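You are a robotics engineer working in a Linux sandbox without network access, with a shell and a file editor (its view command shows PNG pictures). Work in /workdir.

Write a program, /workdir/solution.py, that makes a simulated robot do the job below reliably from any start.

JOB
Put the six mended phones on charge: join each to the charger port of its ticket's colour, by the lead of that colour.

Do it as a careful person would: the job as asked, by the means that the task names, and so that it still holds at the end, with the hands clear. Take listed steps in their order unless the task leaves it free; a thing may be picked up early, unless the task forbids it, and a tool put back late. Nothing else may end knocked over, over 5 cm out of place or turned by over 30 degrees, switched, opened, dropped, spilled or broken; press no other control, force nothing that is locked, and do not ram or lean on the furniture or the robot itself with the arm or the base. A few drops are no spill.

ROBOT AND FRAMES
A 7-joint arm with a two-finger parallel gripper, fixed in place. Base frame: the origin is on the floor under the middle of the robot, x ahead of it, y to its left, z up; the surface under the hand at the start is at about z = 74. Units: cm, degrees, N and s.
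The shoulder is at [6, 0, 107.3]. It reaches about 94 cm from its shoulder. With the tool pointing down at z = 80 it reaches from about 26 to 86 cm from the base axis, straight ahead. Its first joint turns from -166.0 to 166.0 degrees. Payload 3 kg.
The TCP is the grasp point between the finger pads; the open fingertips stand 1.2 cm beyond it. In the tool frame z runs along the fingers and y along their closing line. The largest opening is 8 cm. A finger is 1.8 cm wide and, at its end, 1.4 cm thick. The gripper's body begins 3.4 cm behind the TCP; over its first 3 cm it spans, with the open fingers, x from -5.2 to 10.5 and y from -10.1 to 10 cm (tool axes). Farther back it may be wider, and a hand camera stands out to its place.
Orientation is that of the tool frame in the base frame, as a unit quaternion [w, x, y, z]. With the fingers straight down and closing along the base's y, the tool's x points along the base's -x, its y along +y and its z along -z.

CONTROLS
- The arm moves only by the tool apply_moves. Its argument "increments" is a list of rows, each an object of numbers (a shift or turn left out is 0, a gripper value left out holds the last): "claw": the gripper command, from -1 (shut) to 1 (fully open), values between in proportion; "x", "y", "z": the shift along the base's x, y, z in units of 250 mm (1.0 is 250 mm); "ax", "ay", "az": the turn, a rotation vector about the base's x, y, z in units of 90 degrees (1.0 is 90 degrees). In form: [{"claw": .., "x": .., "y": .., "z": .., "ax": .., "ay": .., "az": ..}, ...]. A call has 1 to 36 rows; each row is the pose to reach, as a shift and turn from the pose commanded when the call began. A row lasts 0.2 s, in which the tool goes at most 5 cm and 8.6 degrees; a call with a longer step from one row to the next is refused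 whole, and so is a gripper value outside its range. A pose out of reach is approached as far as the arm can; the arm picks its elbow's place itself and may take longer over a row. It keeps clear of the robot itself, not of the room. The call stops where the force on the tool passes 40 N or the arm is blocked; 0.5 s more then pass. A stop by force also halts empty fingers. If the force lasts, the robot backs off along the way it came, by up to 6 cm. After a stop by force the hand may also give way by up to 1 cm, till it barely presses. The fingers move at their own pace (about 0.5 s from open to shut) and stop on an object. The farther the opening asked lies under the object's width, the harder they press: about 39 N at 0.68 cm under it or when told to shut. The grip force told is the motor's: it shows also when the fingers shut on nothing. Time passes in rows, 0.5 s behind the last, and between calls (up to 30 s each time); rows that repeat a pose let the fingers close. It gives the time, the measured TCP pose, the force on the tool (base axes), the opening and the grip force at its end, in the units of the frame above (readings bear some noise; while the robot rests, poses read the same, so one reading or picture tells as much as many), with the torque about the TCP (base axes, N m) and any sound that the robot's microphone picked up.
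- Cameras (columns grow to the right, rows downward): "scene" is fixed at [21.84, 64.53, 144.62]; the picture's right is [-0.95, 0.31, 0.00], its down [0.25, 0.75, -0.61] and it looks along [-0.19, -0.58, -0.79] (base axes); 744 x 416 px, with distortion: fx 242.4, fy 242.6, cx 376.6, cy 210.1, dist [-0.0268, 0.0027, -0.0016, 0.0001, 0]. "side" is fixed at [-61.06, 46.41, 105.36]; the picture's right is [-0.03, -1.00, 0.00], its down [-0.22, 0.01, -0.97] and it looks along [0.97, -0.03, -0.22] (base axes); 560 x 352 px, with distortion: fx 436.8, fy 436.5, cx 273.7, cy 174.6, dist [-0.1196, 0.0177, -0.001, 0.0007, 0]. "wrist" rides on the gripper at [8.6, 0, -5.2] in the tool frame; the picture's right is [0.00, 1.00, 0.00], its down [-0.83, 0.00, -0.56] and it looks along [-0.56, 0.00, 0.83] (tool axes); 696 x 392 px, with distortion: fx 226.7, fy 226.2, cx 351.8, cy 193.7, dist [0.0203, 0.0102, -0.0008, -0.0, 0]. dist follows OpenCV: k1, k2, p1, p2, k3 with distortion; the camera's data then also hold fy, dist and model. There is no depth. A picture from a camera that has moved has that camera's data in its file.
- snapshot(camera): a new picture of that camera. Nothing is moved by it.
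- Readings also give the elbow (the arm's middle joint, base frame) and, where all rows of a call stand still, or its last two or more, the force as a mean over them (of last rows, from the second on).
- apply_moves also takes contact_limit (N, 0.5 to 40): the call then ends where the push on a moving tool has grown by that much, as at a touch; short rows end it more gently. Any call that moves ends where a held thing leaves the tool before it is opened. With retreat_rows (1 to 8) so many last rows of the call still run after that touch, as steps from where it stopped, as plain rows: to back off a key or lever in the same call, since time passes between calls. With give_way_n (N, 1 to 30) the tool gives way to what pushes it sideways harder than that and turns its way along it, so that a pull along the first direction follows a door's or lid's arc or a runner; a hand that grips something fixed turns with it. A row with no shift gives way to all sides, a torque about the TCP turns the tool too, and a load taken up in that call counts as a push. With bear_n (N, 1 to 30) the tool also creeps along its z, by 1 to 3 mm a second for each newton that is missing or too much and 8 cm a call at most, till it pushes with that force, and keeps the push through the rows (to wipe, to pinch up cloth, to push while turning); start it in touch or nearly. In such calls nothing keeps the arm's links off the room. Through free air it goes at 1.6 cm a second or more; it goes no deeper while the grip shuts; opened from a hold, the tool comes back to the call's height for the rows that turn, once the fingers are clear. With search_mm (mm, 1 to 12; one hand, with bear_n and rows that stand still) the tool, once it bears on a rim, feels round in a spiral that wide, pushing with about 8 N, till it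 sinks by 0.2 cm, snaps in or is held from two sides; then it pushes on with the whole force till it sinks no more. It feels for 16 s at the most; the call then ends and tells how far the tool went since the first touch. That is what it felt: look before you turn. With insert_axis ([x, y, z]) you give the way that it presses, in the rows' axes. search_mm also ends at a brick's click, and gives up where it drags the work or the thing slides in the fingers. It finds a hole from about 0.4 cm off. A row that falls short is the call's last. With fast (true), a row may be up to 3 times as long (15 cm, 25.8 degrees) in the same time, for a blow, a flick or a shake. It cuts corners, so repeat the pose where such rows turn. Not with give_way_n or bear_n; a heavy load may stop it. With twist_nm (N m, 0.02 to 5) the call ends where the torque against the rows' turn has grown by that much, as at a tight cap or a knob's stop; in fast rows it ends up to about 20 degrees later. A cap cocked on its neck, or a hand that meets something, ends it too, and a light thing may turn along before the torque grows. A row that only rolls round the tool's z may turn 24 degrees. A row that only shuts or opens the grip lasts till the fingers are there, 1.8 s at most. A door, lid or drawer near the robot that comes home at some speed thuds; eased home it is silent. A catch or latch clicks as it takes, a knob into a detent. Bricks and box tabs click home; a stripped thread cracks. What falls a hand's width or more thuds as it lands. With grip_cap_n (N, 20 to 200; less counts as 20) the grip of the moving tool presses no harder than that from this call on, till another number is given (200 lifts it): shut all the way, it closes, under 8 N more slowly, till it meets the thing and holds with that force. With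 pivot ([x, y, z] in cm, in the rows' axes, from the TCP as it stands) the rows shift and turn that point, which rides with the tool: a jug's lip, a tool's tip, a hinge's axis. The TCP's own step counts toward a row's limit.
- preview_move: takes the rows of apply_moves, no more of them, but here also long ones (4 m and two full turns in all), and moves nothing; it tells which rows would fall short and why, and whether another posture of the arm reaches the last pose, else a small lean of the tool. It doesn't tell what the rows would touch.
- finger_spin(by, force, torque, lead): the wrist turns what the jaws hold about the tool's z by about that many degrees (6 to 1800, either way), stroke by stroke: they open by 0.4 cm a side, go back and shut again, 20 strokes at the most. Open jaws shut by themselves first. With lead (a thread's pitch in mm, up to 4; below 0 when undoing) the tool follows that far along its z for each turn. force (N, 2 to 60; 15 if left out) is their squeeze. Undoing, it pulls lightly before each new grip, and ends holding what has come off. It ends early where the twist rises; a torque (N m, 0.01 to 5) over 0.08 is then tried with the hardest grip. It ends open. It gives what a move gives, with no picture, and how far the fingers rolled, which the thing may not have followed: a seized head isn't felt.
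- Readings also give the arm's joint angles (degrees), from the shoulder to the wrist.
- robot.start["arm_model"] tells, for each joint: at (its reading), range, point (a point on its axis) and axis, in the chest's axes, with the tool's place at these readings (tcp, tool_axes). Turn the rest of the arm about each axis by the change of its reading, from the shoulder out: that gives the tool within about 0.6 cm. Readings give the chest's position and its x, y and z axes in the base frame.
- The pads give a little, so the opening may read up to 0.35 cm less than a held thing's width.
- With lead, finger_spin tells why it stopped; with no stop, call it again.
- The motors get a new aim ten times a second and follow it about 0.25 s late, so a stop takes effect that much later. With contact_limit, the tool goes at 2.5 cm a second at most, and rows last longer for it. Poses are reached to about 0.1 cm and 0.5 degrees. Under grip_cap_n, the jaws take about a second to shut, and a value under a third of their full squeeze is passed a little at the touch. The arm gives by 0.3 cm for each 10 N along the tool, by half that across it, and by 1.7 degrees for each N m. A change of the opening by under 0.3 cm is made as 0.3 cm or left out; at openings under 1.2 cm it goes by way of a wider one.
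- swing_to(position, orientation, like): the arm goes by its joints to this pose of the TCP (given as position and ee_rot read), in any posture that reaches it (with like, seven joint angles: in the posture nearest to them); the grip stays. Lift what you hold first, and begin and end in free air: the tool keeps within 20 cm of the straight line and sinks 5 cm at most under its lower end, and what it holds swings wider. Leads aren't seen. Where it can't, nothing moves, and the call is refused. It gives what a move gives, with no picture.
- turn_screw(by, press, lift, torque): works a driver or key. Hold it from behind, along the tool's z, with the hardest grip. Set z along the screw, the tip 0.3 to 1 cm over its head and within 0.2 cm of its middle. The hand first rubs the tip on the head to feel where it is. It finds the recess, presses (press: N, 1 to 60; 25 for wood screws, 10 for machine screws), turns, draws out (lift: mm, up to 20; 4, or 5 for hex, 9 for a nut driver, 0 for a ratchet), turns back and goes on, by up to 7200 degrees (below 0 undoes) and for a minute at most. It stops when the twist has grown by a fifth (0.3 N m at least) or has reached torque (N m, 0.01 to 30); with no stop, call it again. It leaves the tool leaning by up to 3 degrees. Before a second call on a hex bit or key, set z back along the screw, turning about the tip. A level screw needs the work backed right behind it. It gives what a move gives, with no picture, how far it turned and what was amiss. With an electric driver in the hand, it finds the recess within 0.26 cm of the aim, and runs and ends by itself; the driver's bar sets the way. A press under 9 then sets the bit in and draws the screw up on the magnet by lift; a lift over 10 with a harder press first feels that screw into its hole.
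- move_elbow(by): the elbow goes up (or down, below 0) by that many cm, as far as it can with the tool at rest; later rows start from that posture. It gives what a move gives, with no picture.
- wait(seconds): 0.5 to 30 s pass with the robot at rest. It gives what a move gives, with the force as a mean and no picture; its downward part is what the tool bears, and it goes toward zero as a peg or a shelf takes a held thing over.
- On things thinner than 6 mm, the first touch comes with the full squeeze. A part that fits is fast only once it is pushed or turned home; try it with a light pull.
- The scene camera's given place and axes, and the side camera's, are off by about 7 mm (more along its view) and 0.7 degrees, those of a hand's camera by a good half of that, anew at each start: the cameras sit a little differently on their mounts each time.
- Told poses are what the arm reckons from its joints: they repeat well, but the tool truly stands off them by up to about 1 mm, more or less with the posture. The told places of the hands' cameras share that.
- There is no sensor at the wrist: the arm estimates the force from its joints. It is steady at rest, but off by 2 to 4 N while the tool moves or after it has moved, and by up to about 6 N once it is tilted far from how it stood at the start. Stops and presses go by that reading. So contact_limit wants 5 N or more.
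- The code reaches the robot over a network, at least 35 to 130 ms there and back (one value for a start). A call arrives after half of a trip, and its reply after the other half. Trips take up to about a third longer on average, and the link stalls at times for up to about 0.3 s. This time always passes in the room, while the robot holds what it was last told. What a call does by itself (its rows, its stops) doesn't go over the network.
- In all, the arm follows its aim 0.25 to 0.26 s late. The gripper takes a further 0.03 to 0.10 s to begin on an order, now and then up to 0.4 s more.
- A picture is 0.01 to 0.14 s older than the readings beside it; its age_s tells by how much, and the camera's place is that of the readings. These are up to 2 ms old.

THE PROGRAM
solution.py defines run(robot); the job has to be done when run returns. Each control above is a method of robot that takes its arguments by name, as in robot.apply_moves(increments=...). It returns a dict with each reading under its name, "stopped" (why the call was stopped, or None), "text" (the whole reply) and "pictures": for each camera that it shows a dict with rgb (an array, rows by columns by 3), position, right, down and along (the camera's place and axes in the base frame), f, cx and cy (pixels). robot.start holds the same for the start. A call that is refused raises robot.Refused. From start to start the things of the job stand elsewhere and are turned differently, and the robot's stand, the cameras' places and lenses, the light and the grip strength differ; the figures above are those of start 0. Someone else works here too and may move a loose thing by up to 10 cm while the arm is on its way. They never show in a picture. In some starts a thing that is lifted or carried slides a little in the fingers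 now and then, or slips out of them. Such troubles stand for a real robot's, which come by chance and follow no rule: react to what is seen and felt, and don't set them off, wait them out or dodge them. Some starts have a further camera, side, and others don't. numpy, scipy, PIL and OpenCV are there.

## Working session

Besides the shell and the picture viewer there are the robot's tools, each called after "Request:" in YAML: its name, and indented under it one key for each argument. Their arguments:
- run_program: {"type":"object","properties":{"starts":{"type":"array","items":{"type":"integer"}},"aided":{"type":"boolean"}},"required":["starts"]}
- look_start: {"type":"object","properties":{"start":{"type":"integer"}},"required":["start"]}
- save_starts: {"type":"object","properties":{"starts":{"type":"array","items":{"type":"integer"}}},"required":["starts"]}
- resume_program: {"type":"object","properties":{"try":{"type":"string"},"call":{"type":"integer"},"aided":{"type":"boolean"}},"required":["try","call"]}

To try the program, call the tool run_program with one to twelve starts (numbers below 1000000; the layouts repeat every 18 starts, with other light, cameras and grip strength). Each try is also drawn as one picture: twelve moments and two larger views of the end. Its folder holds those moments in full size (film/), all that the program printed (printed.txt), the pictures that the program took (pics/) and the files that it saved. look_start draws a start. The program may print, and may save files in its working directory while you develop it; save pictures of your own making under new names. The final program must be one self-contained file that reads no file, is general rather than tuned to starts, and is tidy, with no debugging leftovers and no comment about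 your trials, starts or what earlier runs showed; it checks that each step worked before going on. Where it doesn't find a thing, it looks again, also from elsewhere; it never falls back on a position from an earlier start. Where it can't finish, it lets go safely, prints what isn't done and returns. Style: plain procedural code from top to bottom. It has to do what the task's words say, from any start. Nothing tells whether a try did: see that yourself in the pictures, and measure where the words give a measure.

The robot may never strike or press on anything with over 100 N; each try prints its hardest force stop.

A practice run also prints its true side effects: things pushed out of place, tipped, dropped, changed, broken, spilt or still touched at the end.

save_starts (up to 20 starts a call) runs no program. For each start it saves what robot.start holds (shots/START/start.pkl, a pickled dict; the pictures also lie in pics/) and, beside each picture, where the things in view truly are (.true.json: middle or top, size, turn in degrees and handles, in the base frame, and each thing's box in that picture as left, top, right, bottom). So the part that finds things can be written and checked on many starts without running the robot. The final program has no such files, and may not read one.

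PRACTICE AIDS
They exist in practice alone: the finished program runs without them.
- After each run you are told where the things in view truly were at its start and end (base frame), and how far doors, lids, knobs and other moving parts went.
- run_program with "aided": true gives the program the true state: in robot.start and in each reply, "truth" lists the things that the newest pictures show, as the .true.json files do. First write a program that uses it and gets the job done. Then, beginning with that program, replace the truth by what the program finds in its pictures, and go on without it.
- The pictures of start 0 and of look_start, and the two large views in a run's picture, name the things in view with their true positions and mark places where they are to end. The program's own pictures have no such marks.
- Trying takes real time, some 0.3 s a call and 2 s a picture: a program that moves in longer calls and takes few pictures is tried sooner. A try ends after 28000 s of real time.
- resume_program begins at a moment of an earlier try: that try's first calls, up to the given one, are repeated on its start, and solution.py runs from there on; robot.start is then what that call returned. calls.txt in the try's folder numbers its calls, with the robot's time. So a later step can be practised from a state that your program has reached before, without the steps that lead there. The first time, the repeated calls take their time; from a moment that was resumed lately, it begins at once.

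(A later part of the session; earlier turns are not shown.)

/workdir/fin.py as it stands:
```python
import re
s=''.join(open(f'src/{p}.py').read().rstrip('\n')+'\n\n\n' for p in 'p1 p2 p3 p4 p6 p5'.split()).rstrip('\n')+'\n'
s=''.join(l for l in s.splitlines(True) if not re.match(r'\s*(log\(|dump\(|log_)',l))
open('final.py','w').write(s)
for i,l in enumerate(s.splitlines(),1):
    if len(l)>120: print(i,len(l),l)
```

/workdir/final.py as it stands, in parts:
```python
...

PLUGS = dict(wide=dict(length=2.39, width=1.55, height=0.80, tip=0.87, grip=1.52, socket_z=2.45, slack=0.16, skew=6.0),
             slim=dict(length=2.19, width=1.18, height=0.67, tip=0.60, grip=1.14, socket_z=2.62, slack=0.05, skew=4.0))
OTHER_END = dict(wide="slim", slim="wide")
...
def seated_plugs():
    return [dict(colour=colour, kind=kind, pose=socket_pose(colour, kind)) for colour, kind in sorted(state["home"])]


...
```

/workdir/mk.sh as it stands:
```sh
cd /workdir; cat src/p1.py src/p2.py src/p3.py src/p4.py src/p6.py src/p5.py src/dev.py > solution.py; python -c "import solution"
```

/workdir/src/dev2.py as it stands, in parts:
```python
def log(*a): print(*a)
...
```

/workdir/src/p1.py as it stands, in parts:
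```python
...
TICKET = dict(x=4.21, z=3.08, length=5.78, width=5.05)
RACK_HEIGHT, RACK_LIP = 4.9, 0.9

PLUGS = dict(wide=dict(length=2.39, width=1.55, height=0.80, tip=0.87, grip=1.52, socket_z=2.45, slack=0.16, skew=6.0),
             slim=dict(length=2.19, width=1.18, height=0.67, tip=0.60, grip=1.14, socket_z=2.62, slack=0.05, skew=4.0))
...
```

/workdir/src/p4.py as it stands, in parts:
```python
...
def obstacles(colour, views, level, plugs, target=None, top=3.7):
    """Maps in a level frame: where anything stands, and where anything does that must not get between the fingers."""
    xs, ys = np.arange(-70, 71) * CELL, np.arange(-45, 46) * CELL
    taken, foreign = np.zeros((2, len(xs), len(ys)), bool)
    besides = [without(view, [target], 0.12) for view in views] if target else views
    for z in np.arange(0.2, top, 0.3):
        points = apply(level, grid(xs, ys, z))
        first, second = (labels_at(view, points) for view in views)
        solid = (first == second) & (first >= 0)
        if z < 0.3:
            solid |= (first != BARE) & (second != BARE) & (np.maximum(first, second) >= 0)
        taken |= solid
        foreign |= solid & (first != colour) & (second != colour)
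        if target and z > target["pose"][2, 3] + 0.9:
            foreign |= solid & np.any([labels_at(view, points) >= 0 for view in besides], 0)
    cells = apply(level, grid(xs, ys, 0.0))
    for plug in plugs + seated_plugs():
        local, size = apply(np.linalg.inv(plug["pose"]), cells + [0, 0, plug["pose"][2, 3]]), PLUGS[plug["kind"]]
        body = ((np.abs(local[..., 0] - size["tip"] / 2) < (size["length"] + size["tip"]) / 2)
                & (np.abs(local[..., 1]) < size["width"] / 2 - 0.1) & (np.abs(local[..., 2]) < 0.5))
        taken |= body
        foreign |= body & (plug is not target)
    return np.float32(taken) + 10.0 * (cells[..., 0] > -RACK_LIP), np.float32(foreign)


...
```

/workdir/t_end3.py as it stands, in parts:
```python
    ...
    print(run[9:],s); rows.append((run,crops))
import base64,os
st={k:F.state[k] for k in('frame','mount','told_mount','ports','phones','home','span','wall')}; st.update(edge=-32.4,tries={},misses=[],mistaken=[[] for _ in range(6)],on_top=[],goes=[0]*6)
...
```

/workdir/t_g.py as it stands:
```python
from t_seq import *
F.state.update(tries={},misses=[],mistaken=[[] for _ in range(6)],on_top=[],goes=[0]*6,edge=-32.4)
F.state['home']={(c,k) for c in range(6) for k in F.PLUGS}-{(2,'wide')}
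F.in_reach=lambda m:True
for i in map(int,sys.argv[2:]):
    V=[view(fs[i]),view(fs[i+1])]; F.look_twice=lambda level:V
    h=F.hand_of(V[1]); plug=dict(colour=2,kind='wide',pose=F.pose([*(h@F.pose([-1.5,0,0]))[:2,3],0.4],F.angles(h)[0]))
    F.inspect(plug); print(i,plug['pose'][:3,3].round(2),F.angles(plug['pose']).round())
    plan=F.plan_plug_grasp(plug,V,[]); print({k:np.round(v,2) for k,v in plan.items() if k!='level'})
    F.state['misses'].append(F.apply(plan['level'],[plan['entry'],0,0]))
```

```bash
cd /workdir && python - <<'E'
s=open('src/p4.py').read()
old='''    return np.float32(taken) + 10.0 * (cells[..., 0] > -RACK_LIP), np.float32(foreign)
'''
new='''    fixed = cells[..., 0] > -RACK_LIP
    for plug in seated_plugs():
        fixed |= (cells[..., 0] > -SEAT_ROOM[0]) & (np.abs(cells[..., 1] - plug["pose"][1, 3]) < SEAT_ROOM[1])
    return np.float32(taken) + 10.0 * fixed, np.float32(foreign)
'''
assert old in s
s=s.replace(old,new)
old='''    """Maps in a level frame: where anything stands, and where anything does that must not get between the fingers."""
'''
new='''    """Maps in a level frame: where anything stands, and where anything does that must not get between the fingers.

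    The rack and the room round seated plugs, which must not be pushed at all, count tenfold in the first.
    """
'''
assert old in s
s=s.replace(old,new)
open('src/p4.py','w').write(s)
s=open('src/p1.py').read()
s=s.replace('''RACK_HEIGHT, RACK_LIP = 4.9, 0.9
''','''RACK_HEIGHT, RACK_LIP = 4.9, 0.9
SEAT_ROOM = (4.2, 1.2)
''')
open('src/p1.py','w').write(s)
E
python fin.py; python t_g.py 045_start4205 153 160; python t_seq.py 045_start4137 | tail -8; python t_seq.py 045_start4016 | tail -5
```

```text
153 [-6.22 34.29  0.34] [ 3. -2. -5.]
{'cost': np.float64(11.65), 'hold': np.float64(-0.2), 'opening': np.float64(2.52), 'entry': np.float64(0.5), 'gap': np.float64(2.52), 'side': np.float64(0.0), 'squeeze': np.int64(200), 'draw_back': np.float64(-0.0), 'leans': array([  5.26,  12.  ,  20.  ,   3.  , -10.  ])}
160 [-6.05 34.2   0.43] [4. 1. 1.]
{'cost': np.float64(11.3), 'hold': np.float64(-0.5), 'opening': np.float64(2.47), 'entry': np.float64(-0.5), 'gap': np.float64(2.47), 'side': np.float64(0.0), 'squeeze': np.int64(200), 'draw_back': np.float64(-0.0), 'leans': array([  3.,  12.,  20.,   3., -10.])}
115 787_wrist.png 736 992.4 [-5.4 32.1  3.8] [-0. -4.  0.] 1.7 1.6 1.2 0.9 1.0 1.0 1.0 1.0 0.9 1.0 1.0 0.9 1.0 1.2 1.8 2.1 1.0 3.2 3.2
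123 847_wrist.png 794 1073.0 [-6.1  1.5  3.5] [-0. -3.  0.] 1.4 1.6 1.2 1.0 0.9 1.0 1.0 0.9 1.0 1.0 1.0 1.0 0.9 1.0 1.0 1.0 1.0 0.9 1.0 1.2 1.6 3.4
124 871_wrist.png 818 1099.4 [-6.6  1.6  3.4] [-1. -4.  0.] 1.5 1.8 1.4 1.7 1.4 1.6 1.0 1.0 0.9 1.1 0.9 1.0 1.2 0.9 1.0 1.0 0.9 1.0 1.2 1.6 1.7 1.0 3.1 3.2
139 1005_wrist.png 949 1276.0 [-5.5  4.5  3.5] [-0. -3.  0.] 1.7 1.6 1.2 0.9 1.0 1.0 0.9 1.0 1.0 0.9 1.0 1.0 1.0 0.9 1.3 1.6 1.8 1.0 3.2 3.2
147 1063_wrist.png 1006 1341.1 [ -5.6 -23.6   3.7] [ 0. -3. -0.] 1.8 1.8 1.2 1.0 0.9 1.0 1.0 1.0 0.9 1.0 1.0 0.9 1.0 1.2 1.6 2.0 0.9 3.2 3.2
162 1174_wrist.png 1115 1480.5 [-5.4 -4.7  3.4] [-0. -4.  0.] 1.8 1.6 1.1 1.0 1.0 1.0 0.9 1.0 1.0 0.9 1.0 1.0 0.9 1.0 1.0 1.2 1.1 1.8 1.0 3.2 3.2
170 1238_wrist.png 1178 1549.1 [ -5.5 -32.3   3.9] [-1. -4.  0.] 1.8 1.7 1.2 1.0 1.0 0.9 1.0 1.0 0.9 1.0 1.0 1.0 0.9 1.0 1.1 1.8 2.1 1.0 3.1 3.0
176 1282_wrist.png 1222 1589.7 [-2.9 34.2  8. ] [ 87.   9. -11.] 1.9
153 1072_wrist.png 1016 1278.8 [-5.3 32.2  3.7] [ 0. -4. -0.] 2.0 1.8 1.1 1.0 0.9 1.0 1.0 0.9 1.0 0.9 1.0 1.0 0.9 1.2 1.4 1.9 1.1 3.2 2.9
161 1130_wrist.png 1073 1355.9 [-5.4  1.6  3.3] [ 0. -4. -0.] 1.7 1.4 1.0 1.8 1.4 1.7 1.4 1.6 0.9 1.0 1.0 0.9 1.0 0.9 1.0 1.0 1.0 0.9 1.0 1.0 0.9 1.2 1.6 1.7 1.0 3.2 3.2
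185 1286_wrist.png 1226 1539.6 [-5.3 -4.6  3.4] [ 0. -7. -0.] 1.8 1.5 1.2 1.0 0.9 1.0 1.0 0.9 1.0 0.9 1.0 1.0 0.9 1.0 1.0 1.2 2.0 1.9 0.9 2.6 2.3 2.4
202 1402_wrist.png 1341 1668.7 [ -5.3 -32.1   3.6] [-0. -5.  0.] 1.8 1.6 1.1 1.0 0.9 1.0 1.0 0.9 1.0 1.0 0.9 1.0 0.9 1.2 1.8 2.1 1.0 3.2 3.2
208 1448_wrist.png 1386 1707.5 [-3.  34.2  7.9] [ 87.   9. -10.] 1.8
```

```bash
cd /workdir && sed -n 999,1008p runs/045_start4205/calls.txt; sed -e "s/^import base64,os/import base64,os\nF.state['home']-={(2,'wide')}/" t_end3.py > t_end4.py; python t_end4.py 045_start4205; grep -c SEAT_ROOM solution.py
```

```text
999 1299.7 s preview_move
1000 1300.7 s apply_moves
1001 1300.8 s preview_move
1002 1300.9 s preview_move
1003 1304.1 s apply_moves
1004 1307.4 s apply_moves
1005 1307.5 s snapshot
1006 1307.7 s preview_move
1007 1309.6 s apply_moves
1008 1309.7 s snapshot
start4205  Sy+14/+26 Sr-08/+1 Sg-05/+1 Wr+03/-0 Wo+03/+0 Wy+03/+1 Wg+14/+3 Wb+04/+2 Wp+10/+4 Sp-04/+1 So-09/-1 Sb-08/-0
2
```

Request:
resume_program:
  try: "045_start4205"
  call: 1005

```text
start 4205: the program ran to its end; ended at 1477 s after 165 calls; force stops 0; side effects: none; picture: runs/048_start4205/film.png
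truly, at the start (base frame, cm): yellow lead middle [30.6, 44.0, 74.2]; wide yellow plug middle [32.9, 55.1, 74.4], turned -6.0 degrees; slim yellow plug middle [38.1, 54.5, 74.3], turned -6.0 degrees; red lead middle [6.3, 50.7, 74.0]; wide red plug middle [12.9, 61.2, 74.4], turned -44.0 degrees; slim red plug middle [16.6, 57.5, 74.3], turned -44.0 degrees; green lead middle [41.1, 24.4, 74.2]; wide green plug middle [45.8, 35.9, 74.4], turned -34.0 degrees; slim green plug middle [50.1, 32.9, 74.3], turned -34.0 degrees; purple lead middle [14.0, 57.4, 74.3]; wide purple plug middle [23.0, 66.6, 74.4], turned -68.0 degrees; slim purple plug middle [24.9, 61.7, 74.3], turned -68.0 degrees; orange lead middle [53.7, 21.1, 74.2]; wide orange plug middle [61.4, 30.8, 74.4], turned -51.0 degrees; slim orange plug middle [64.7, 26.8, 74.3], turned -51.0 degrees; blue lead middle [32.1, 35.9, 74.2]
truly, at the end (base frame, cm): yellow lead middle [25.3, 63.1, 76.2]; wide yellow plug middle [41.5, 57.9, 76.4], turned -45.0 degrees; slim yellow plug middle [19.8, 79.6, 76.6], turned -44.0 degrees; red lead middle [24.3, 60.7, 75.2]; wide red plug middle [37.1, 62.3, 76.4], turned -45.0 degrees; slim red plug middle [25.9, 73.5, 76.6], turned -44.0 degrees; green lead middle [30.8, 54.7, 74.9]; wide green plug middle [43.7, 55.5, 76.3], turned -41.0 degrees; slim green plug middle [32.0, 67.4, 76.6], turned -44.0 degrees; purple lead middle [44.0, 38.8, 75.1]; wide purple plug middle [48.1, 51.2, 76.4], turned -41.0 degrees; slim purple plug middle [53.3, 46.2, 76.6], turned -45.0 degrees; orange lead middle [42.5, 43.3, 75.1]; wide orange plug middle [39.2, 60.1, 76.3], turned -48.0 degrees; slim orange plug middle [59.3, 40.1, 76.6], turned -46.0 degrees; blue lead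 middle [48.6, 36.7, 75.5]
home 12 t 1476.5
```

```bash
cd /workdir && cp old/final_045.py solution.py; cut -c1-300 runs/048_start4205/log.txt; python t_end.py '045_*' | tail -12
```

```text
  UW -39 -28
  costs {'y': -70.0}
0 wide yellow plug of 1 [-6.2 34.1  0.4] [0. 0. 0.] t 1318.9 [w6] [w7]
  inspect [-6.22 34.31  0.35] [ 3. -2. -5.] [0.65 0.9 ] 0.86 [1.56, 1.01, 1.41, 1.5, 1.57]
  plan {'cost': 11.52, 'hold': -0.2, 'opening': 2.51, 'entry': 0.5, 'gap': 2.51, 'side': 0.0, 'squeeze': 200.0, 'draw_back': -0.0} way 1.0 [w8] [w9]
  drag plans [3.7, 4.4, 5.3, 5.4, 6.2, 6.2, 6.4, 6.5, 7.2, 9.4, 12.4, 13.8, 13.8, 14.4, 14.4, 14.9, 15.8, 15.9, 17.1, 17.1] 9.5
  drag [-18.   36.8] [-3.   2.7 -0. ] 0.1 [w10] [w11] [w12] [w13] [w14]
  costs {'y': -60.0}
1 wide yellow plug of 1 [-6.9 36.5  0.4] [10.  0.  0.] t 1369.3 [w15] [w16]
  inspect [-7.03 36.48  0.42] [6. 1. 3.] [0.91 0.84] 0.81 [1.75, 1.29, 1.69, 1.82, 1.79]
  plan {'cost': 0.0, 'hold': -0.2, 'opening': 2.49, 'entry': -0.2, 'gap': 2.49, 'side': 0.0, 'squeeze': 200.0, 'draw_back': -0.0} way 1.0 [w17]
  held [0.2  0.   0.29] [0.  3.4 0. ] -> [ 0.25 -0.02  0.27] [-0.1  2.7  0. ] [0.77] cov 0.0 1.5
  socket [-0.01 -0.01 -0.02] [0.66]
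  STOP stopped in row 5: the force on the tool changed by as much as was asked; the commanded pose now lies on the row's line, as far along as the tool got [-2.69  1.53  2.68] [-2.67  1.57  2.14] [ 0.3 -1.   1.6]
  landed 0.0 0.0 [-0.02 -0.03  0.54]
  push True [-0.4  0.2  1.6] [ 0.08  0.01 -0.03] -1.02:0.97:[2,1,0] -0.87:0.86:[0,0,1] -0.72:0.76:[3,-1,0] -0.57:0.65:[5,1,0] -0.42:0.6:[7,0,-1] -0.27:0.53:[9,2,-1] -0.12:0.46:[13,3,-3] 0.03:0.38:[14,1,-3] 0.18:0.38:[21,2,-4] 0.33:0.05:[14,1,-2] 0.48:-0.08:[17,1,-3] 0.63:-0.08:[20,2,-4] 0.78:-0.08:[
  socket [0.09 0.03 0.  ] [0.75]
  SEAT slim yellow plug -0.09 [ 1. -0.  0.] [0.92] [w24]
  socket [ 0.04 -0.   -0.01] [0.75]
  SEAT slim red plug -0.07 [ 1. -0. -0.] [0.92] [w25]
  socket [ 0.03 -0.01 -0.  ] [0.75]
  SEAT slim green plug -0.07 [ 1. -0.  0.] [0.92] [w26]
  socket [ 0.04 -0.02 -0.02] [0.84]
  SEAT wide red plug 0.03 [ 0. -0.  0.] [0.8] [w27]
  socket [ 0.03 -0.02 -0.02] [0.77]
  SEAT wide orange plug 0.14 [-2.  0.  0.] [0.93] [w28]
  socket [ 0.05 -0.04 -0.03] [0.75]
  SEAT wide yellow plug 0.03 [ 0. -0.  0.] [0.8] [w29]
  socket [ 0.06 -0.06 -0.04] [0.76]
  SEAT wide green plug 0.14 [ 4. -1.  0.] [0.91] [w30]
  socket [ 0.05 -0.03 -0.01] [0.8]
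  SEAT wide blue plug 0.06 [ 2. -0.  0.] [0.86] [w31]
  socket [ 0.06 -0.06 -0.02] [0.78]
  SEAT wide purple plug 0.1 [ 4. -0.  0.] [0.93] [w32]
  socket [ 0.05 -0.03 -0.  ] [0.75]
  SEAT slim purple plug -0.04 [ 0. -0. -0.] [0.92] [w33]
  socket [ 0.04 -0.06 -0.01] [0.75]
  SEAT slim orange plug -0.1 [-0.  0.  0.] [0.92] [w34]
  socket [ 0.07 -0.05 -0.  ] [0.75]
  SEAT slim blue plug -0.07 [-1.  0. -0.] [0.92]
start4012  Sy-07/+1 Sr-07/+2 Sg-07/+0 Wr+05/-1 Wo+09/-2 Wy+01/+0 Wg+07/+3 Wb+05/+2 Wp+06/+2 Sp-05/+1 So-11/-0 Sb-08/+0
start4016  Sy-08/+1 Sr-08/+1 Sg-10/-0 Wr+08/-0 Wo+08/+2 Wy+03/+0 Wg+09/-3 Wb+06/+1 Wp+09/+3 Sp-07/+1 So-13/-1 Sb-10/+0
start4032  Sy-09/+0 Sr-07/+0 Sg-06/+1 Wr+03/-0 Wo+12/-0 Wy+06/+1 Wg+08/-3 Wb+05/+2 Wp+09/+2 Sp-05/+0 So-08/-1 Sb-09/-0
start4053  Sy-11/+1 Sr-09/+1 Sg-06/+1 Wr+05/-1 Wo+12/-1 Wy+06/+0 Wg+08/-3 Wb+06/+2 Wp+06/+2 Sp-04/+0 So-09/-0 Sb-06/+0
start4074  Sy+02/+1 Sr-08/+0 Sg-09/+1 Wr+06/-2 Wo+09/-2 Wy+08/-0 Wg+11/+4 Wb+05/+1 Wp+07/+2 Sp-05/+1 So-10/-0 Sb-05/-0
start4095  Sy-12/+1 Sr-09/+1 Sg-10/+2 Wr+06/-1 Wo+09/+0 Wy+03/+0 Wg+08/-3 Wb+07/+1 Wp+07/+2 Sp-05/-0 So-13/-0 Sb-09/-0
start4116  Sy-10/+1 Sr-08/+1 Sg-08/+1 Wr+06/-1 Wo+08/+3 Wy+06/-0 Wg+08/-3 Wb+05/+0 Wp+07/+3 Sp-05/+0 So-09/-1 Sb-05/-3
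start4137  Sy-10/+1 Sr-07/+1 Sg-10/+0 Wr+05/-2 Wo+03/+1 Wy+06/+3 Wg+08/-3 Wb+03/+1 Wp+07/+3 Sp-04/+1 So-11/+0 Sb-08/-1
start4147  Sy-06/+1 Sr-09/+1 Sg-08/+0 Wr+07/-1 Wo+12/-3 Wy+08/+0 Wg+08/+2 Wb+06/+2 Wp+07/+2 Sp-04/+1 So-12/-0 Sb-07/-1
start4166  Sy-07/+0 Sr-07/+0 Sg-08/+1 Wr+01/+0 Wo+14/-1 Wy+06/-0 Wg+09/+3 Wb+03/+1 Wp+09/+3 Sp-07/+1 So-12/-0 Sb-10/+0
start4180  Sy-01/+1 Sr+01/+1 Sg-04/+2 Wr+08/-2 Wo+10/+1 Wy+04/+1 Wg+09/-3 Wb+06/+1 Wp+05/+2 Sp-04/+1 So-10/-0 Sb-06/+0
start4205  Sy+14/+26 Sr-08/+1 Sg-05/+1 Wr+03/-0 Wo+03/+0 Wy+03/+1 Wg+14/+3 Wb+04/+2 Wp+10/+4 Sp-04/+1 So-09/-1 Sb-08/-0
```

```bash
cd /workdir && python - <<'E'
import glob,re
n=0
for f in sorted(glob.glob('runs/*/log.txt')):
    L=open(f).read().split('\n')
    for i,l in enumerate(L):
        if l.startswith('  SEAT') and i+1<len(L) and not L[i+1].startswith('  socket') and not L[i+1].startswith('  SEAT') and not L[i+1].startswith('home') and not L[i+1].startswith('  UW') and L[i+1].strip():
            nm=' '.join(l.split()[1:3]); after=next((m for m in L[i+1:] if m.startswith('  SEAT '+nm)),'')
            print(f[5:-8],l[7:48],'|',L[i+1][:40].strip(),'|',after[7+len(nm)+5:48]); n+=1
print(n)
E
```

```text
028_start58 slim blue plug 0.06 [0.92] | sleeve 0.43 |  0.08 [0.92] [w220]
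029_start69 slim yellow plug 0.23 [ 3. -0. -0.] [0.92 | sleeve 0.42 |  -0.11 [ 2. -0. -0.] [0.9
029_start69 wide green plug 0.34 [-6.  0.  0.] [0.89] | sleeve 0.42 |  0.08 [ 0. -0.  0.] [0.91]
036_start349 wide orange plug 0.16 [-3. -0.  0.] [0.93 | sleeve 0.42 |  0.15 [ 1. -0.  0.] [0.91
040_start2009 slim yellow plug 0.08 [ 9. -1.  0.] [0.88 | sleeve 0.4 |  0.04 [ 2. -0.  0.] [0.9]
041_start2009 slim yellow plug 0.07 [ 9. -1.  0.] [0.88 | STOP stopped in row 18: the force on t |  0.69 [ 5. -0.  0.] [0.79
041_start2009 slim red plug -0.06 [ 1. -0.  0.] [0.93] | grip 1.15 [-0.07 -0.02 -0.01] [-2.  -2. |  -0.07 [ 1. -0. -0.] [0.93]
043_start3112 slim green plug 0.04 [10. -1. -0.] [0.9] | sleeve 0.43 | 
046_start4205 wide green plug 0.16 [ 4. -0.  0.] [0.91] | sleeve 0.45 |  0.04 [-0. -0.  0.] [0.8] 
046_start4205 wide orange plug 0.16 [-1. -0.  0.] [0.93 | sleeve 0.45 |  0.03 [ 1. -0.  0.] [0.8]
046_start4205 slim yellow plug 0.14 [25. -0. -0.] [0.9] | sleeve 0.45 |  -0.05 [ 4. -0.  0.] [0.9
11
```

```bash
cd /workdir && sed -i 's/slack=0.16, skew=6.0/slack=0.10, skew=4.0/; s/slack=0.05, skew=4.0/slack=0.02, skew=4.0/' src/p1.py && grep -n slack src/p1.py && python fin.py && python flake.py final.py; sh mk.sh; python -c "
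for s in [5015,5033,5051,5004,5023,5042,5061,5080,5099,5118,5138,5157]: print(s,s%18,end='; ')"
```

```text
38:PLUGS = dict(wide=dict(length=2.39, width=1.55, height=0.80, tip=0.87, grip=1.52, socket_z=2.45, slack=0.10, skew=4.0),
39:             slim=dict(length=2.19, width=1.18, height=0.67, tip=0.60, grip=1.14, socket_z=2.62, slack=0.02, skew=4.0))
unused globals ['run']
move UNDEFINED {'opening', 'rest', 'step'}
{'home', 'aim_in_base', 'on_top', 'robot', 'edge', 'mount', 'frame', 'tries', 'mistaken', 'reading', 'ports', 'span', 'phones', 'misses', 'told_mount', 'goes', 'wall'}
5015 11; 5033 11; 5051 11; 5004 0; 5023 1; 5042 2; 5061 3; 5080 4; 5099 5; 5118 6; 5138 8; 5157 9; 
```

Request:
run_program:
  starts: [5015,5033,5004,5023,5042,5061,5080,5099,5118,5138,5157,5176]

```text
start 5015: the program ran to its end; ended at 1611 s after 1249 calls; force stops 0; side effects: none; picture: runs/049_start5015/film.png
truly, at the start (base frame, cm): yellow lead middle [30.7, 44.0, 74.2]; wide yellow plug middle [32.9, 55.0, 74.4], turned -6.0 degrees; slim yellow plug middle [38.1, 54.5, 74.3], turned -6.0 degrees; red lead middle [6.3, 50.7, 74.0]; wide red plug middle [12.9, 61.2, 74.4], turned -44.0 degrees; slim red plug middle [16.6, 57.5, 74.3], turned -44.0 degrees; green lead middle [41.1, 24.4, 74.2]; wide green plug middle [45.8, 35.9, 74.4], turned -34.0 degrees; slim green plug middle [50.1, 32.9, 74.3], turned -34.0 degrees; purple lead middle [14.1, 57.4, 74.3]; wide purple plug middle [23.0, 66.6, 74.4], turned -68.0 degrees; slim purple plug middle [24.9, 61.7, 74.3], turned -68.0 degrees; orange lead middle [53.7, 21.1, 74.2]; wide orange plug middle [61.4, 30.8, 74.4], turned -51.0 degrees; slim orange plug middle [64.7, 26.7, 74.3], turned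 -51.0 degrees; blue lead middle [32.1, 35.9, 74.2]
truly, at the end (base frame, cm): yellow lead middle [25.2, 63.0, 76.2]; wide yellow plug middle [41.5, 57.9, 76.4], turned -45.0 degrees; slim yellow plug middle [19.9, 79.5, 76.6], turned -44.0 degrees; red lead middle [24.2, 60.8, 75.2]; wide red plug middle [37.1, 62.2, 76.4], turned -45.0 degrees; slim red plug middle [25.9, 73.5, 76.6], turned -45.0 degrees; green lead middle [30.6, 54.7, 74.9]; wide green plug middle [43.7, 55.6, 76.3], turned -45.0 degrees; slim green plug middle [32.1, 67.4, 76.6], turned -44.0 degrees; purple lead middle [44.0, 38.8, 75.1]; wide purple plug middle [48.1, 51.2, 76.4], turned -42.0 degrees; slim purple plug middle [53.3, 46.2, 76.6], turned -45.0 degrees; orange lead middle [42.5, 43.3, 75.1]; wide orange plug middle [39.2, 60.1, 76.4], turned -48.0 degrees; slim orange plug middle [59.3, 40.1, 76.6], turned -46.0 degrees; blue lead middle [48.6, 36.7, 75.5]

start 5033: the program ran to its end; ended at 1506 s after 1198 calls; force stops 0; side effects: none; picture: runs/049_start5033/film.png
truly, at the start (base frame, cm): yellow lead middle [30.7, 44.0, 74.2]; wide yellow plug middle [32.9, 55.0, 74.4], turned -6.0 degrees; slim yellow plug middle [38.1, 54.5, 74.3], turned -6.0 degrees; red lead middle [6.3, 50.7, 74.0]; wide red plug middle [12.9, 61.2, 74.4], turned -44.0 degrees; slim red plug middle [16.6, 57.5, 74.3], turned -44.0 degrees; green lead middle [41.1, 24.4, 74.2]; wide green plug middle [45.8, 35.9, 74.4], turned -34.0 degrees; slim green plug middle [50.1, 32.9, 74.3], turned -34.0 degrees; purple lead middle [14.1, 57.4, 74.3]; wide purple plug middle [23.0, 66.6, 74.4], turned -68.0 degrees; slim purple plug middle [24.9, 61.7, 74.3], turned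 -68.0 degrees; orange lead middle [53.7, 21.1, 74.2]; wide orange plug middle [61.4, 30.8, 74.4], turned -51.0 degrees; slim orange plug middle [64.7, 26.7, 74.3], turned -51.0 degrees; blue lead middle [32.1, 35.9, 74.2]
truly, at the end (base frame, cm): yellow lead middle [25.2, 63.0, 76.2]; wide yellow plug middle [41.5, 57.9, 76.4], turned -45.0 degrees; slim yellow plug middle [19.9, 79.5, 76.6], turned -43.0 degrees; red lead middle [24.2, 60.7, 75.2]; wide red plug middle [37.1, 62.2, 76.4], turned -46.0 degrees; slim red plug middle [26.0, 73.5, 76.6], turned -44.0 degrees; green lead middle [30.6, 54.8, 74.9]; wide green plug middle [43.7, 55.6, 76.4], turned -45.0 degrees; slim green plug middle [32.0, 67.4, 76.6], turned -45.0 degrees; purple lead middle [44.0, 38.8, 75.0]; wide purple plug middle [48.1, 51.2, 76.4], turned -41.0 degrees; slim purple plug middle [53.3, 46.2, 76.6], turned -45.0 degrees; orange lead middle [42.5, 43.3, 75.1]; wide orange plug middle [39.3, 60.0, 76.4], turned -46.0 degrees; slim orange plug middle [59.3, 40.1, 76.6], turned -46.0 degrees; blue lead middle [48.5, 36.8, 75.5]

start 5004: the program ran to its end; ended at 1430 s after 1172 calls; force stops 0; side effects: none; picture: runs/049_start5004/film.png
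truly, at the start (base frame, cm): yellow lead middle [13.6, 55.9, 74.2]; wide yellow plug middle [24.9, 61.3, 74.4], turned -77.0 degrees; slim yellow plug middle [26.0, 56.2, 74.3], turned -77.0 degrees; red lead middle [-4.4, 61.1, 74.3]; wide red plug middle [2.2, 71.4, 74.4], turned -41.0 degrees; slim red plug middle [6.0, 68.1, 74.3], turned -45.0 degrees; green lead middle [27.2, 32.8, 74.3]; wide green plug middle [37.1, 40.1, 74.5], turned -66.0 degrees; slim green plug middle [39.5, 35.2, 74.3], turned -65.0 degrees; purple lead middle [6.7, 62.3, 74.3]; wide purple plug middle [16.8, 69.3, 74.4], turned -65.0 degrees; slim purple plug middle [19.1, 64.6, 74.3], turned -65.0 degrees; orange lead middle [47.8, 19.9, 74.2]; wide orange plug middle [50.9, 31.9, 74.4], turned -27.0 degrees; slim orange plug middle [55.5, 29.6, 74.3], turned -27.0 degrees; blue lead middle [29.5, 38.5, 74.3]
truly, at the end (base frame, cm): yellow lead middle [17.8, 63.1, 76.1]; wide yellow plug middle [34.4, 57.9, 76.4], turned -45.0 degrees; slim yellow plug middle [12.8, 79.6, 76.6], turned -44.0 degrees; red lead middle [17.0, 61.1, 75.1]; wide red plug middle [30.0, 62.2, 76.4], turned -46.0 degrees; slim red plug middle [18.9, 73.5, 76.6], turned -44.0 degrees; green lead middle [23.6, 54.4, 75.3]; wide green plug middle [36.6, 55.6, 76.4], turned -45.0 degrees; slim green plug middle [25.0, 67.4, 76.6], turned -44.0 degrees; purple lead middle [35.0, 40.4, 75.1]; wide purple plug middle [41.0, 51.2, 76.4], turned -43.0 degrees; slim purple plug middle [46.1, 46.2, 76.6], turned -46.0 degrees; orange lead middle [35.4, 43.3, 75.0]; wide orange plug middle [32.2, 60.0, 76.4], turned -45.0 degrees; slim orange plug middle [52.2, 40.1, 76.6], turned -46.0 degrees; blue lead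 middle [41.5, 36.8, 75.3]

start 5023: the program ran to its end; ended at 1430 s after 1134 calls; force stops 0; side effects: none; picture: runs/049_start5023/film.png
truly, at the start (base frame, cm): yellow lead middle [16.6, 45.6, 74.2]; wide yellow plug middle [27.2, 52.0, 74.4], turned -68.0 degrees; slim yellow plug middle [29.0, 47.1, 74.3], turned -72.0 degrees; red lead middle [1.9, 49.4, 74.1]; wide red plug middle [5.3, 61.2, 74.4], turned -27.0 degrees; slim red plug middle [9.9, 59.0, 74.3], turned -29.0 degrees; green lead middle [33.8, 26.9, 74.2]; wide green plug middle [42.1, 36.0, 74.4], turned -55.0 degrees; slim green plug middle [45.1, 31.8, 74.3], turned -55.0 degrees; purple lead middle [10.5, 51.0, 74.3]; wide purple plug middle [19.3, 59.8, 74.4], turned -51.0 degrees; slim purple plug middle [21.7, 55.9, 74.3], turned -57.0 degrees; orange lead middle [43.4, 25.8, 74.2]; wide orange plug middle [51.4, 35.8, 74.4], turned -60.0 degrees; slim orange plug middle [54.0, 31.3, 74.3], turned -60.0 degrees; blue lead middle [34.1, 35.0, 74.2]
truly, at the end (base frame, cm): yellow lead middle [21.4, 59.5, 76.1]; wide yellow plug middle [37.9, 54.3, 76.4], turned -45.0 degrees; slim yellow plug middle [16.4, 76.0, 76.6], turned -44.0 degrees; red lead middle [20.7, 57.1, 75.2]; wide red plug middle [33.6, 58.7, 76.4], turned -46.0 degrees; slim red plug middle [22.4, 69.9, 76.6], turned -44.0 degrees; green lead middle [27.3, 50.7, 75.0]; wide green plug middle [40.1, 52.1, 76.4], turned -45.0 degrees; slim green plug middle [28.5, 63.8, 76.6], turned -44.0 degrees; purple lead middle [39.1, 36.3, 75.0]; wide purple plug middle [44.6, 47.6, 76.4], turned -41.0 degrees; slim purple plug middle [49.7, 42.6, 76.6], turned -45.0 degrees; orange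 lead middle [39.3, 39.4, 75.1]; wide orange plug middle [35.8, 56.5, 76.4], turned -45.0 degrees; slim orange plug middle [55.8, 36.6, 76.6], turned -46.0 degrees; blue lead middle [44.7, 33.7, 75.5]

start 5042: the program ran to its end; ended at 2956 s after 2402 calls; force stops 0; side effects: none; picture: runs/049_start5042/film.png
truly, at the start (base frame, cm): yellow lead middle [19.7, 44.1, 74.3]; wide yellow plug middle [19.8, 56.5, 74.4], turned -13.0 degrees; slim yellow plug middle [24.9, 55.4, 74.3], turned -11.0 degrees; red lead middle [-4.8, 66.0, 74.4]; wide red plug middle [-1.6, 77.5, 74.4], turned -35.0 degrees; slim red plug middle [3.6, 75.8, 74.3], turned -31.0 degrees; green lead middle [30.0, 31.3, 74.2]; wide green plug middle [37.3, 41.4, 74.4], turned -48.0 degrees; slim green plug middle [40.7, 37.5, 74.3], turned -48.0 degrees; purple lead middle [-3.5, 61.4, 74.2]; wide purple plug middle [7.0, 68.6, 74.4], turned -67.0 degrees; slim purple plug middle [8.5, 63.6, 74.3], turned -65.0 degrees; orange lead middle [46.9, 16.1, 74.2]; wide orange plug middle [46.5, 28.6, 74.4], turned -10.0 degrees; slim orange plug middle [51.6, 27.6, 74.3], turned -10.0 degrees; blue lead middle [18.7, 41.5, 74.4]
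truly, at the end (base frame, cm): yellow lead middle [10.7, 62.6, 77.0]; wide yellow plug middle [27.3, 57.9, 76.4], turned -46.0 degrees; slim yellow plug middle [5.7, 79.6, 76.6], turned -43.0 degrees; red lead middle [11.3, 61.7, 75.6]; wide red plug middle [22.9, 62.2, 76.4], turned -45.0 degrees; slim red plug middle [11.8, 73.5, 76.6], turned -44.0 degrees; green lead middle [16.1, 55.1, 75.2]; wide green plug middle [29.4, 55.7, 76.4], turned -49.0 degrees; slim green plug middle [17.9, 67.4, 76.6], turned -43.0 degrees; purple lead middle [30.8, 38.6, 75.4]; wide purple plug middle [33.9, 51.3, 76.4], turned -47.0 degrees; slim purple plug middle [39.1, 46.2, 76.6], turned -44.0 degrees; orange lead middle [31.1, 42.5, 75.0]; wide orange plug middle [25.1, 60.0, 76.4], turned -44.0 degrees; slim orange plug middle [45.2, 40.1, 76.6], turned -45.0 degrees; blue lead middle [34.5, 37.5, 75.1]

start 5061: the program ran to its end; ended at 1456 s after 1157 calls; force stops 0; side effects: none; picture: runs/049_start5061/film.png
truly, at the start (base frame, cm): yellow lead middle [12.7, 51.3, 74.2]; wide yellow plug middle [22.6, 59.4, 74.4], turned -59.0 degrees; slim yellow plug middle [24.0, 54.8, 74.3], turned -63.0 degrees; red lead middle [5.9, 63.0, 74.3]; wide red plug middle [5.7, 75.5, 74.4], turned -11.0 degrees; slim red plug middle [10.7, 74.4, 74.3], turned -12.0 degrees; green lead middle [34.5, 25.6, 74.2]; wide green plug middle [37.4, 37.6, 74.4], turned -26.0 degrees; slim green plug middle [42.1, 35.3, 74.3], turned -26.0 degrees; purple lead middle [8.3, 57.1, 74.3]; wide purple plug middle [15.5, 67.2, 74.4], turned -44.0 degrees; slim purple plug middle [19.0, 63.4, 74.3], turned -48.0 degrees; orange lead middle [42.9, 23.6, 74.2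]; wide orange plug middle [47.9, 34.9, 74.4], turned -36.0 degrees; slim orange plug middle [52.1, 31.9, 74.3], turned -36.0 degrees; blue lead middle [20.5, 47.1, 74.2]
truly, at the end (base frame, cm): yellow lead middle [17.8, 63.0, 76.1]; wide yellow plug middle [34.4, 57.9, 76.4], turned -45.0 degrees; slim yellow plug middle [12.8, 79.6, 76.6], turned -45.0 degrees; red lead middle [17.3, 60.7, 75.1]; wide red plug middle [30.0, 62.2, 76.4], turned -46.0 degrees; slim red plug middle [18.9, 73.5, 76.6], turned -45.0 degrees; green lead middle [23.4, 54.4, 75.2]; wide green plug middle [36.5, 55.7, 76.4], turned -49.0 degrees; slim green plug middle [25.0, 67.4, 76.6], turned -44.0 degrees; purple lead middle [35.0, 40.4, 75.1]; wide purple plug middle [41.0, 51.2, 76.4], turned -42.0 degrees; slim purple plug middle [46.2, 46.2, 76.6], turned -45.0 degrees; orange lead middle [35.2, 43.4, 75.0]; wide orange plug middle [32.2, 60.0, 76.4], turned -46.0 degrees; slim orange plug middle [52.2, 40.1, 76.6], turned -46.0 degrees; blue lead middle [41.5, 36.8, 75.4]

start 5080: the program ran to its end; ended at 1543 s after 1368 calls; force stops 0; side effects: none; picture: runs/049_start5080/film.png
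truly, at the start (base frame, cm): yellow lead middle [12.0, 52.1, 74.4]; wide yellow plug middle [22.6, 58.5, 74.4], turned -71.0 degrees; slim yellow plug middle [24.3, 53.7, 74.3], turned -72.0 degrees; red lead middle [-3.9, 57.8, 74.2]; wide red plug middle [-1.3, 70.0, 74.4], turned -24.0 degrees; slim red plug middle [3.4, 67.8, 74.3], turned -24.0 degrees; green lead middle [25.1, 33.8, 74.2]; wide green plug middle [35.5, 40.6, 74.4], turned -68.0 degrees; slim green plug middle [37.5, 35.3, 74.3], turned -64.0 degrees; purple lead middle [11.0, 53.8, 74.3]; wide purple plug middle [13.1, 66.4, 74.4], turned -25.0 degrees; slim purple plug middle [17.8, 63.8, 74.4], turned -19.0 degrees; orange lead middle [35.9, 32.3, 74.3]; wide orange plug middle [40.8, 42.5, 74.4], turned -50.0 degrees; slim orange plug middle [47.1, 39.8, 74.3], turned -49.0 degrees; blue lead middle [22.1, 47.8, 74.2]
truly, at the end (base frame, cm): yellow lead middle [14.3, 66.6, 76.1]; wide yellow plug middle [30.9, 61.4, 76.4], turned -46.0 degrees; slim yellow plug middle [9.2, 83.1, 76.6], turned -44.0 degrees; red lead middle [13.6, 64.2, 75.1]; wide red plug middle [26.5, 65.8, 76.4], turned -46.0 degrees; slim red plug middle [15.4, 77.0, 76.6], turned -44.0 degrees; green lead middle [19.7, 58.4, 75.3]; wide green plug middle [33.1, 59.2, 76.5], turned -45.0 degrees; slim green plug middle [21.4, 71.0, 76.6], turned -44.0 degrees; purple lead middle [31.5, 43.8, 75.0]; wide purple plug middle [37.5, 54.7, 76.4], turned -43.0 degrees; slim purple plug middle [42.6, 49.7, 76.6], turned -45.0 degrees; orange lead middle [31.8, 46.8, 75.0]; wide orange plug middle [28.7, 63.6, 76.4], turned -45.0 degrees; slim orange plug middle [48.7, 43.7, 76.6], turned -46.0 degrees; blue lead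 middle [38.1, 40.2, 75.3]

start 5099: the program ran to its end; ended at 1386 s after 1030 calls; force stops 0; side effects: none; picture: runs/049_start5099/film.png
truly, at the start (base frame, cm): yellow lead middle [15.7, 47.5, 74.3]; wide yellow plug middle [25.9, 54.6, 74.4], turned -66.0 degrees; slim yellow plug middle [27.9, 49.8, 74.3], turned -67.0 degrees; red lead middle [-5.3, 60.4, 74.2]; wide red plug middle [3.3, 69.4, 74.4], turned -56.0 degrees; slim red plug middle [6.2, 65.1, 74.3], turned -56.0 degrees; green lead middle [26.6, 21.3, 74.2]; wide green plug middle [31.9, 32.6, 74.4], turned -36.0 degrees; slim green plug middle [35.9, 29.4, 74.3], turned -40.0 degrees; purple lead middle [11.8, 51.6, 74.3]; wide purple plug middle [13.4, 63.7, 74.4], turned -20.0 degrees; slim purple plug middle [18.4, 62.4, 74.3], turned -19.0 degrees; orange lead middle [43.1, 12.1, 74.2]; wide orange plug middle [47.3, 23.9, 74.4], turned -32.0 degrees; slim orange plug middle [51.7, 21.1, 74.3], turned -32.0 degrees; blue lead middle [22.5, 31.0, 74.2]
truly, at the end (base frame, cm): yellow lead middle [14.4, 59.6, 76.1]; wide yellow plug middle [30.9, 54.3, 76.4], turned -45.0 degrees; slim yellow plug middle [9.3, 76.0, 76.6], turned -44.0 degrees; red lead middle [13.6, 57.1, 75.1]; wide red plug middle [26.5, 58.7, 76.4], turned -47.0 degrees; slim red plug middle [15.4, 69.9, 76.6], turned -45.0 degrees; green lead middle [20.1, 50.7, 75.3]; wide green plug middle [33.1, 52.0, 76.4], turned -42.0 degrees; slim green plug middle [21.4, 63.8, 76.6], turned -44.0 degrees; purple lead middle [32.4, 36.0, 75.1]; wide purple plug middle [37.5, 47.7, 76.4], turned -43.0 degrees; slim purple plug middle [42.6, 42.7, 76.6], turned -44.0 degrees; orange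 lead middle [31.8, 39.8, 75.1]; wide orange plug middle [28.6, 56.5, 76.4], turned -48.0 degrees; slim orange plug middle [48.7, 36.6, 76.6], turned -46.0 degrees; blue lead middle [38.2, 33.1, 75.4]

start 5118: the program ran to its end; ended at 1339 s after 1034 calls; force stops 0; side effects: none; picture: runs/049_start5118/film.png
truly, at the start (base frame, cm): yellow lead middle [12.7, 41.2, 74.2]; wide yellow plug middle [17.8, 52.0, 74.4], turned -44.0 degrees; slim yellow plug middle [22.5, 49.4, 74.3], turned -39.0 degrees; red lead middle [-10.0, 65.6, 74.2]; wide red plug middle [1.3, 70.8, 74.4], turned -77.0 degrees; slim red plug middle [2.4, 65.7, 74.3], turned -77.0 degrees; green lead middle [29.8, 24.9, 74.2]; wide green plug middle [38.0, 34.2, 74.4], turned -54.0 degrees; slim green plug middle [41.1, 30.0, 74.3], turned -54.0 degrees; purple lead middle [3.1, 39.1, 74.0]; wide purple plug middle [11.1, 49.9, 74.4], turned -45.0 degrees; slim purple plug middle [14.2, 42.9, 74.4], turned -50.0 degrees; orange lead middle [32.4, 12.0, 74.1]; wide orange plug middle [37.8, 23.2, 74.4], turned -38.0 degrees; slim orange plug middle [41.9, 19.9, 74.3], turned -38.0 degrees; blue lead middle [19.4, 34.1, 74.2]
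truly, at the end (base frame, cm): yellow lead middle [14.2, 59.4, 76.1]; wide yellow plug middle [30.9, 54.3, 76.4], turned -45.0 degrees; slim yellow plug middle [9.3, 76.0, 76.6], turned -44.0 degrees; red lead middle [13.6, 57.2, 75.1]; wide red plug middle [26.5, 58.7, 76.4], turned -46.0 degrees; slim red plug middle [15.3, 70.0, 76.6], turned -45.0 degrees; green lead middle [20.1, 50.5, 75.1]; wide green plug middle [33.0, 52.2, 76.4], turned -49.0 degrees; slim green plug middle [21.4, 63.9, 76.6], turned -45.0 degrees; purple lead middle [31.5, 36.7, 75.1]; wide purple plug middle [37.5, 47.7, 76.4], turned -43.0 degrees; slim purple plug middle [42.7, 42.6, 76.6], turned -45.0 degrees; orange lead middle [31.8, 39.7, 75.1]; wide orange plug middle [28.7, 56.5, 76.4], turned -45.0 degrees; slim orange plug middle [48.7, 36.6, 76.6], turned -47.0 degrees; blue lead middle [38.0, 33.3, 75.4]

start 5138: the program ran to its end; ended at 1285 s after 1171 calls; force stops 0; side effects: none; picture: runs/049_start5138/film.png
truly, at the start (base frame, cm): yellow lead middle [12.0, 53.9, 74.2]; wide yellow plug middle [22.8, 60.3, 74.4], turned -66.0 degrees; slim yellow plug middle [24.2, 55.2, 74.3], turned -68.0 degrees; red lead middle [0.5, 64.3, 74.2]; wide red plug middle [2.4, 76.6, 74.4], turned -21.0 degrees; slim red plug middle [7.3, 74.7, 74.3], turned -21.0 degrees; green lead middle [25.1, 32.1, 74.3]; wide green plug middle [30.7, 43.2, 74.4], turned -39.0 degrees; slim green plug middle [34.7, 39.9, 74.3], turned -39.0 degrees; purple lead middle [5.4, 55.0, 74.3]; wide purple plug middle [8.1, 68.6, 74.4], turned -19.0 degrees; slim purple plug middle [12.4, 63.4, 74.4], turned -14.0 degrees; orange lead middle [38.9, 23.1, 74.2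]; wide orange plug middle [45.3, 33.8, 74.4], turned -43.0 degrees; slim orange plug middle [49.1, 30.2, 74.3], turned -43.0 degrees; blue lead middle [30.0, 40.7, 74.2]
truly, at the end (base frame, cm): yellow lead middle [14.2, 66.6, 76.1]; wide yellow plug middle [30.9, 61.4, 76.4], turned -45.0 degrees; slim yellow plug middle [9.2, 83.1, 76.6], turned -44.0 degrees; red lead middle [13.5, 64.3, 75.1]; wide red plug middle [26.5, 65.8, 76.4], turned -45.0 degrees; slim red plug middle [15.3, 77.0, 76.6], turned -45.0 degrees; green lead middle [19.9, 58.5, 75.4]; wide green plug middle [33.1, 59.1, 76.4], turned -42.0 degrees; slim green plug middle [21.5, 70.9, 76.6], turned -44.0 degrees; purple lead middle [31.9, 43.4, 75.1]; wide purple plug middle [37.5, 54.8, 76.4], turned -43.0 degrees; slim purple plug middle [42.7, 49.7, 76.6], turned -45.0 degrees; orange lead middle [31.9, 46.8, 75.0]; wide orange plug middle [28.7, 63.6, 76.4], turned -44.0 degrees; slim orange plug middle [48.7, 43.7, 76.6], turned -46.0 degrees; blue lead middle [38.0, 40.3, 75.3]

start 5157: the program ran to its end; ended at 1399 s after 1095 calls; force stops 0; side effects: none; picture: runs/049_start5157/film.png
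truly, at the start (base frame, cm): yellow lead middle [12.0, 41.5, 74.2]; wide yellow plug middle [22.2, 48.6, 74.4], turned -67.0 degrees; slim yellow plug middle [24.2, 43.8, 74.3], turned -67.0 degrees; red lead middle [-7.9, 66.8, 74.2]; wide red plug middle [2.9, 73.0, 74.4], turned -72.0 degrees; slim red plug middle [4.4, 68.0, 74.3], turned -72.0 degrees; green lead middle [30.2, 19.2, 74.4]; wide green plug middle [34.5, 31.3, 74.4], turned -33.0 degrees; slim green plug middle [39.2, 27.3, 74.3], turned -31.0 degrees; purple lead middle [1.2, 48.8, 74.2]; wide purple plug middle [7.8, 59.3, 74.4], turned -44.0 degrees; slim purple plug middle [11.5, 55.6, 74.3], turned -44.0 degrees; orange lead middle [30.8, 16.6, 74.3]; wide orange plug middle [40.9, 23.8, 74.5], turned -59.0 degrees; slim orange plug middle [42.9, 19.0, 74.3], turned -63.0 degrees; blue lead middle [28.9, 31.6, 74.2]
truly, at the end (base frame, cm): yellow lead middle [14.4, 59.5, 75.9]; wide yellow plug middle [30.9, 54.2, 76.4], turned -43.0 degrees; slim yellow plug middle [9.3, 76.0, 76.6], turned -44.0 degrees; red lead middle [13.3, 57.3, 75.1]; wide red plug middle [26.4, 58.7, 76.4], turned -49.0 degrees; slim red plug middle [15.4, 69.9, 76.6], turned -44.0 degrees; green lead middle [19.8, 51.1, 75.2]; wide green plug middle [32.9, 52.2, 76.4], turned -49.0 degrees; slim green plug middle [21.4, 63.8, 76.6], turned -44.0 degrees; purple lead middle [32.5, 35.9, 75.1]; wide purple plug middle [37.5, 47.7, 76.4], turned -43.0 degrees; slim purple plug middle [42.6, 42.7, 76.6], turned -45.0 degrees; orange lead middle [31.7, 39.9, 75.2]; wide orange plug middle [28.7, 56.5, 76.4], turned -45.0 degrees; slim orange plug middle [48.7, 36.6, 76.6], turned -46.0 degrees; blue lead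 middle [37.6, 33.9, 75.6]

start 5176: the program ran to its end; ended at 38 s after 20 calls; force stops 0; side effects: none; picture: runs/049_start5176/film.png
truly, at the start (base frame, cm): yellow lead middle [38.2, 45.7, 74.3]; wide yellow plug middle [44.8, 56.1, 74.4], turned -41.0 degrees; slim yellow plug middle [48.5, 52.6, 74.3], turned -45.0 degrees; red lead middle [17.5, 59.7, 74.2]; wide red plug middle [24.3, 70.1, 74.4], turned -45.0 degrees; slim red plug middle [27.9, 66.3, 74.3], turned -45.0 degrees; green lead middle [48.2, 29.8, 74.2]; wide green plug middle [57.4, 38.1, 74.4], turned -60.0 degrees; slim green plug middle [60.0, 33.6, 74.3], turned -60.0 degrees; purple lead middle [32.7, 46.3, 74.3]; wide purple plug middle [33.2, 58.8, 74.4], turned -15.0 degrees; slim purple plug middle [38.0, 57.4, 74.4], turned -16.0 degrees; orange lead middle [56.3, 11.2, 74.2]; wide orange plug middle [57.5, 23.6, 74.4], turned -17.0 degrees; slim orange plug middle [62.5, 22.0, 74.3], turned -17.0 degrees; blue lead middle [37.9, 36.0, 74.2]
truly, at the end (base frame, cm): yellow lead middle [38.2, 45.7, 74.3]; wide yellow plug middle [44.8, 56.1, 74.4], turned -41.0 degrees; slim yellow plug middle [48.5, 52.6, 74.3], turned -45.0 degrees; red lead middle [17.5, 59.7, 74.2]; wide red plug middle [24.3, 70.1, 74.4], turned -45.0 degrees; slim red plug middle [27.9, 66.3, 74.3], turned -45.0 degrees; green lead middle [48.2, 29.8, 74.2]; wide green plug middle [57.4, 38.1, 74.4], turned -60.0 degrees; slim green plug middle [60.0, 33.6, 74.3], turned -60.0 degrees; purple lead middle [32.7, 46.3, 74.3]; wide purple plug middle [33.2, 58.8, 74.4], turned -15.0 degrees; slim purple plug middle [38.0, 57.4, 74.4], turned -16.0 degrees; orange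 lead middle [56.3, 11.2, 74.2]; wide orange plug middle [57.5, 23.6, 74.4], turned -17.0 degrees; slim orange plug middle [62.5, 22.0, 74.3], turned -17.0 degrees; blue lead middle [37.9, 36.0, 74.2]
Not done: the charger and the phones were not found.
```

```bash
cd /workdir; cp old/final_045.py solution.py; ls runs/049_start5176 | head -40; python - <<'E'
import cv2,numpy as np,glob
ims=[cv2.imread(f) for f in sorted(glob.glob('runs/049_start5176/w0*.png'))][:6]
cv2.imwrite('v/a.png',np.vstack([np.hstack(ims[i:i+3]) for i in range(0,6,3)]))
E
```

```text
calls.txt
film
film.png
joints.txt
pics
printed.txt
solution.py
w001.pkl
w001.png
w002.pkl
w002.png
w003.pkl
w003.png
w004.pkl
w004.png
w005.pkl
w005.png
w006.pkl
w006.png
w007.pkl
w007.png
w008.pkl
w008.png
w009.pkl
w009.png
w010.pkl
w010.png
```

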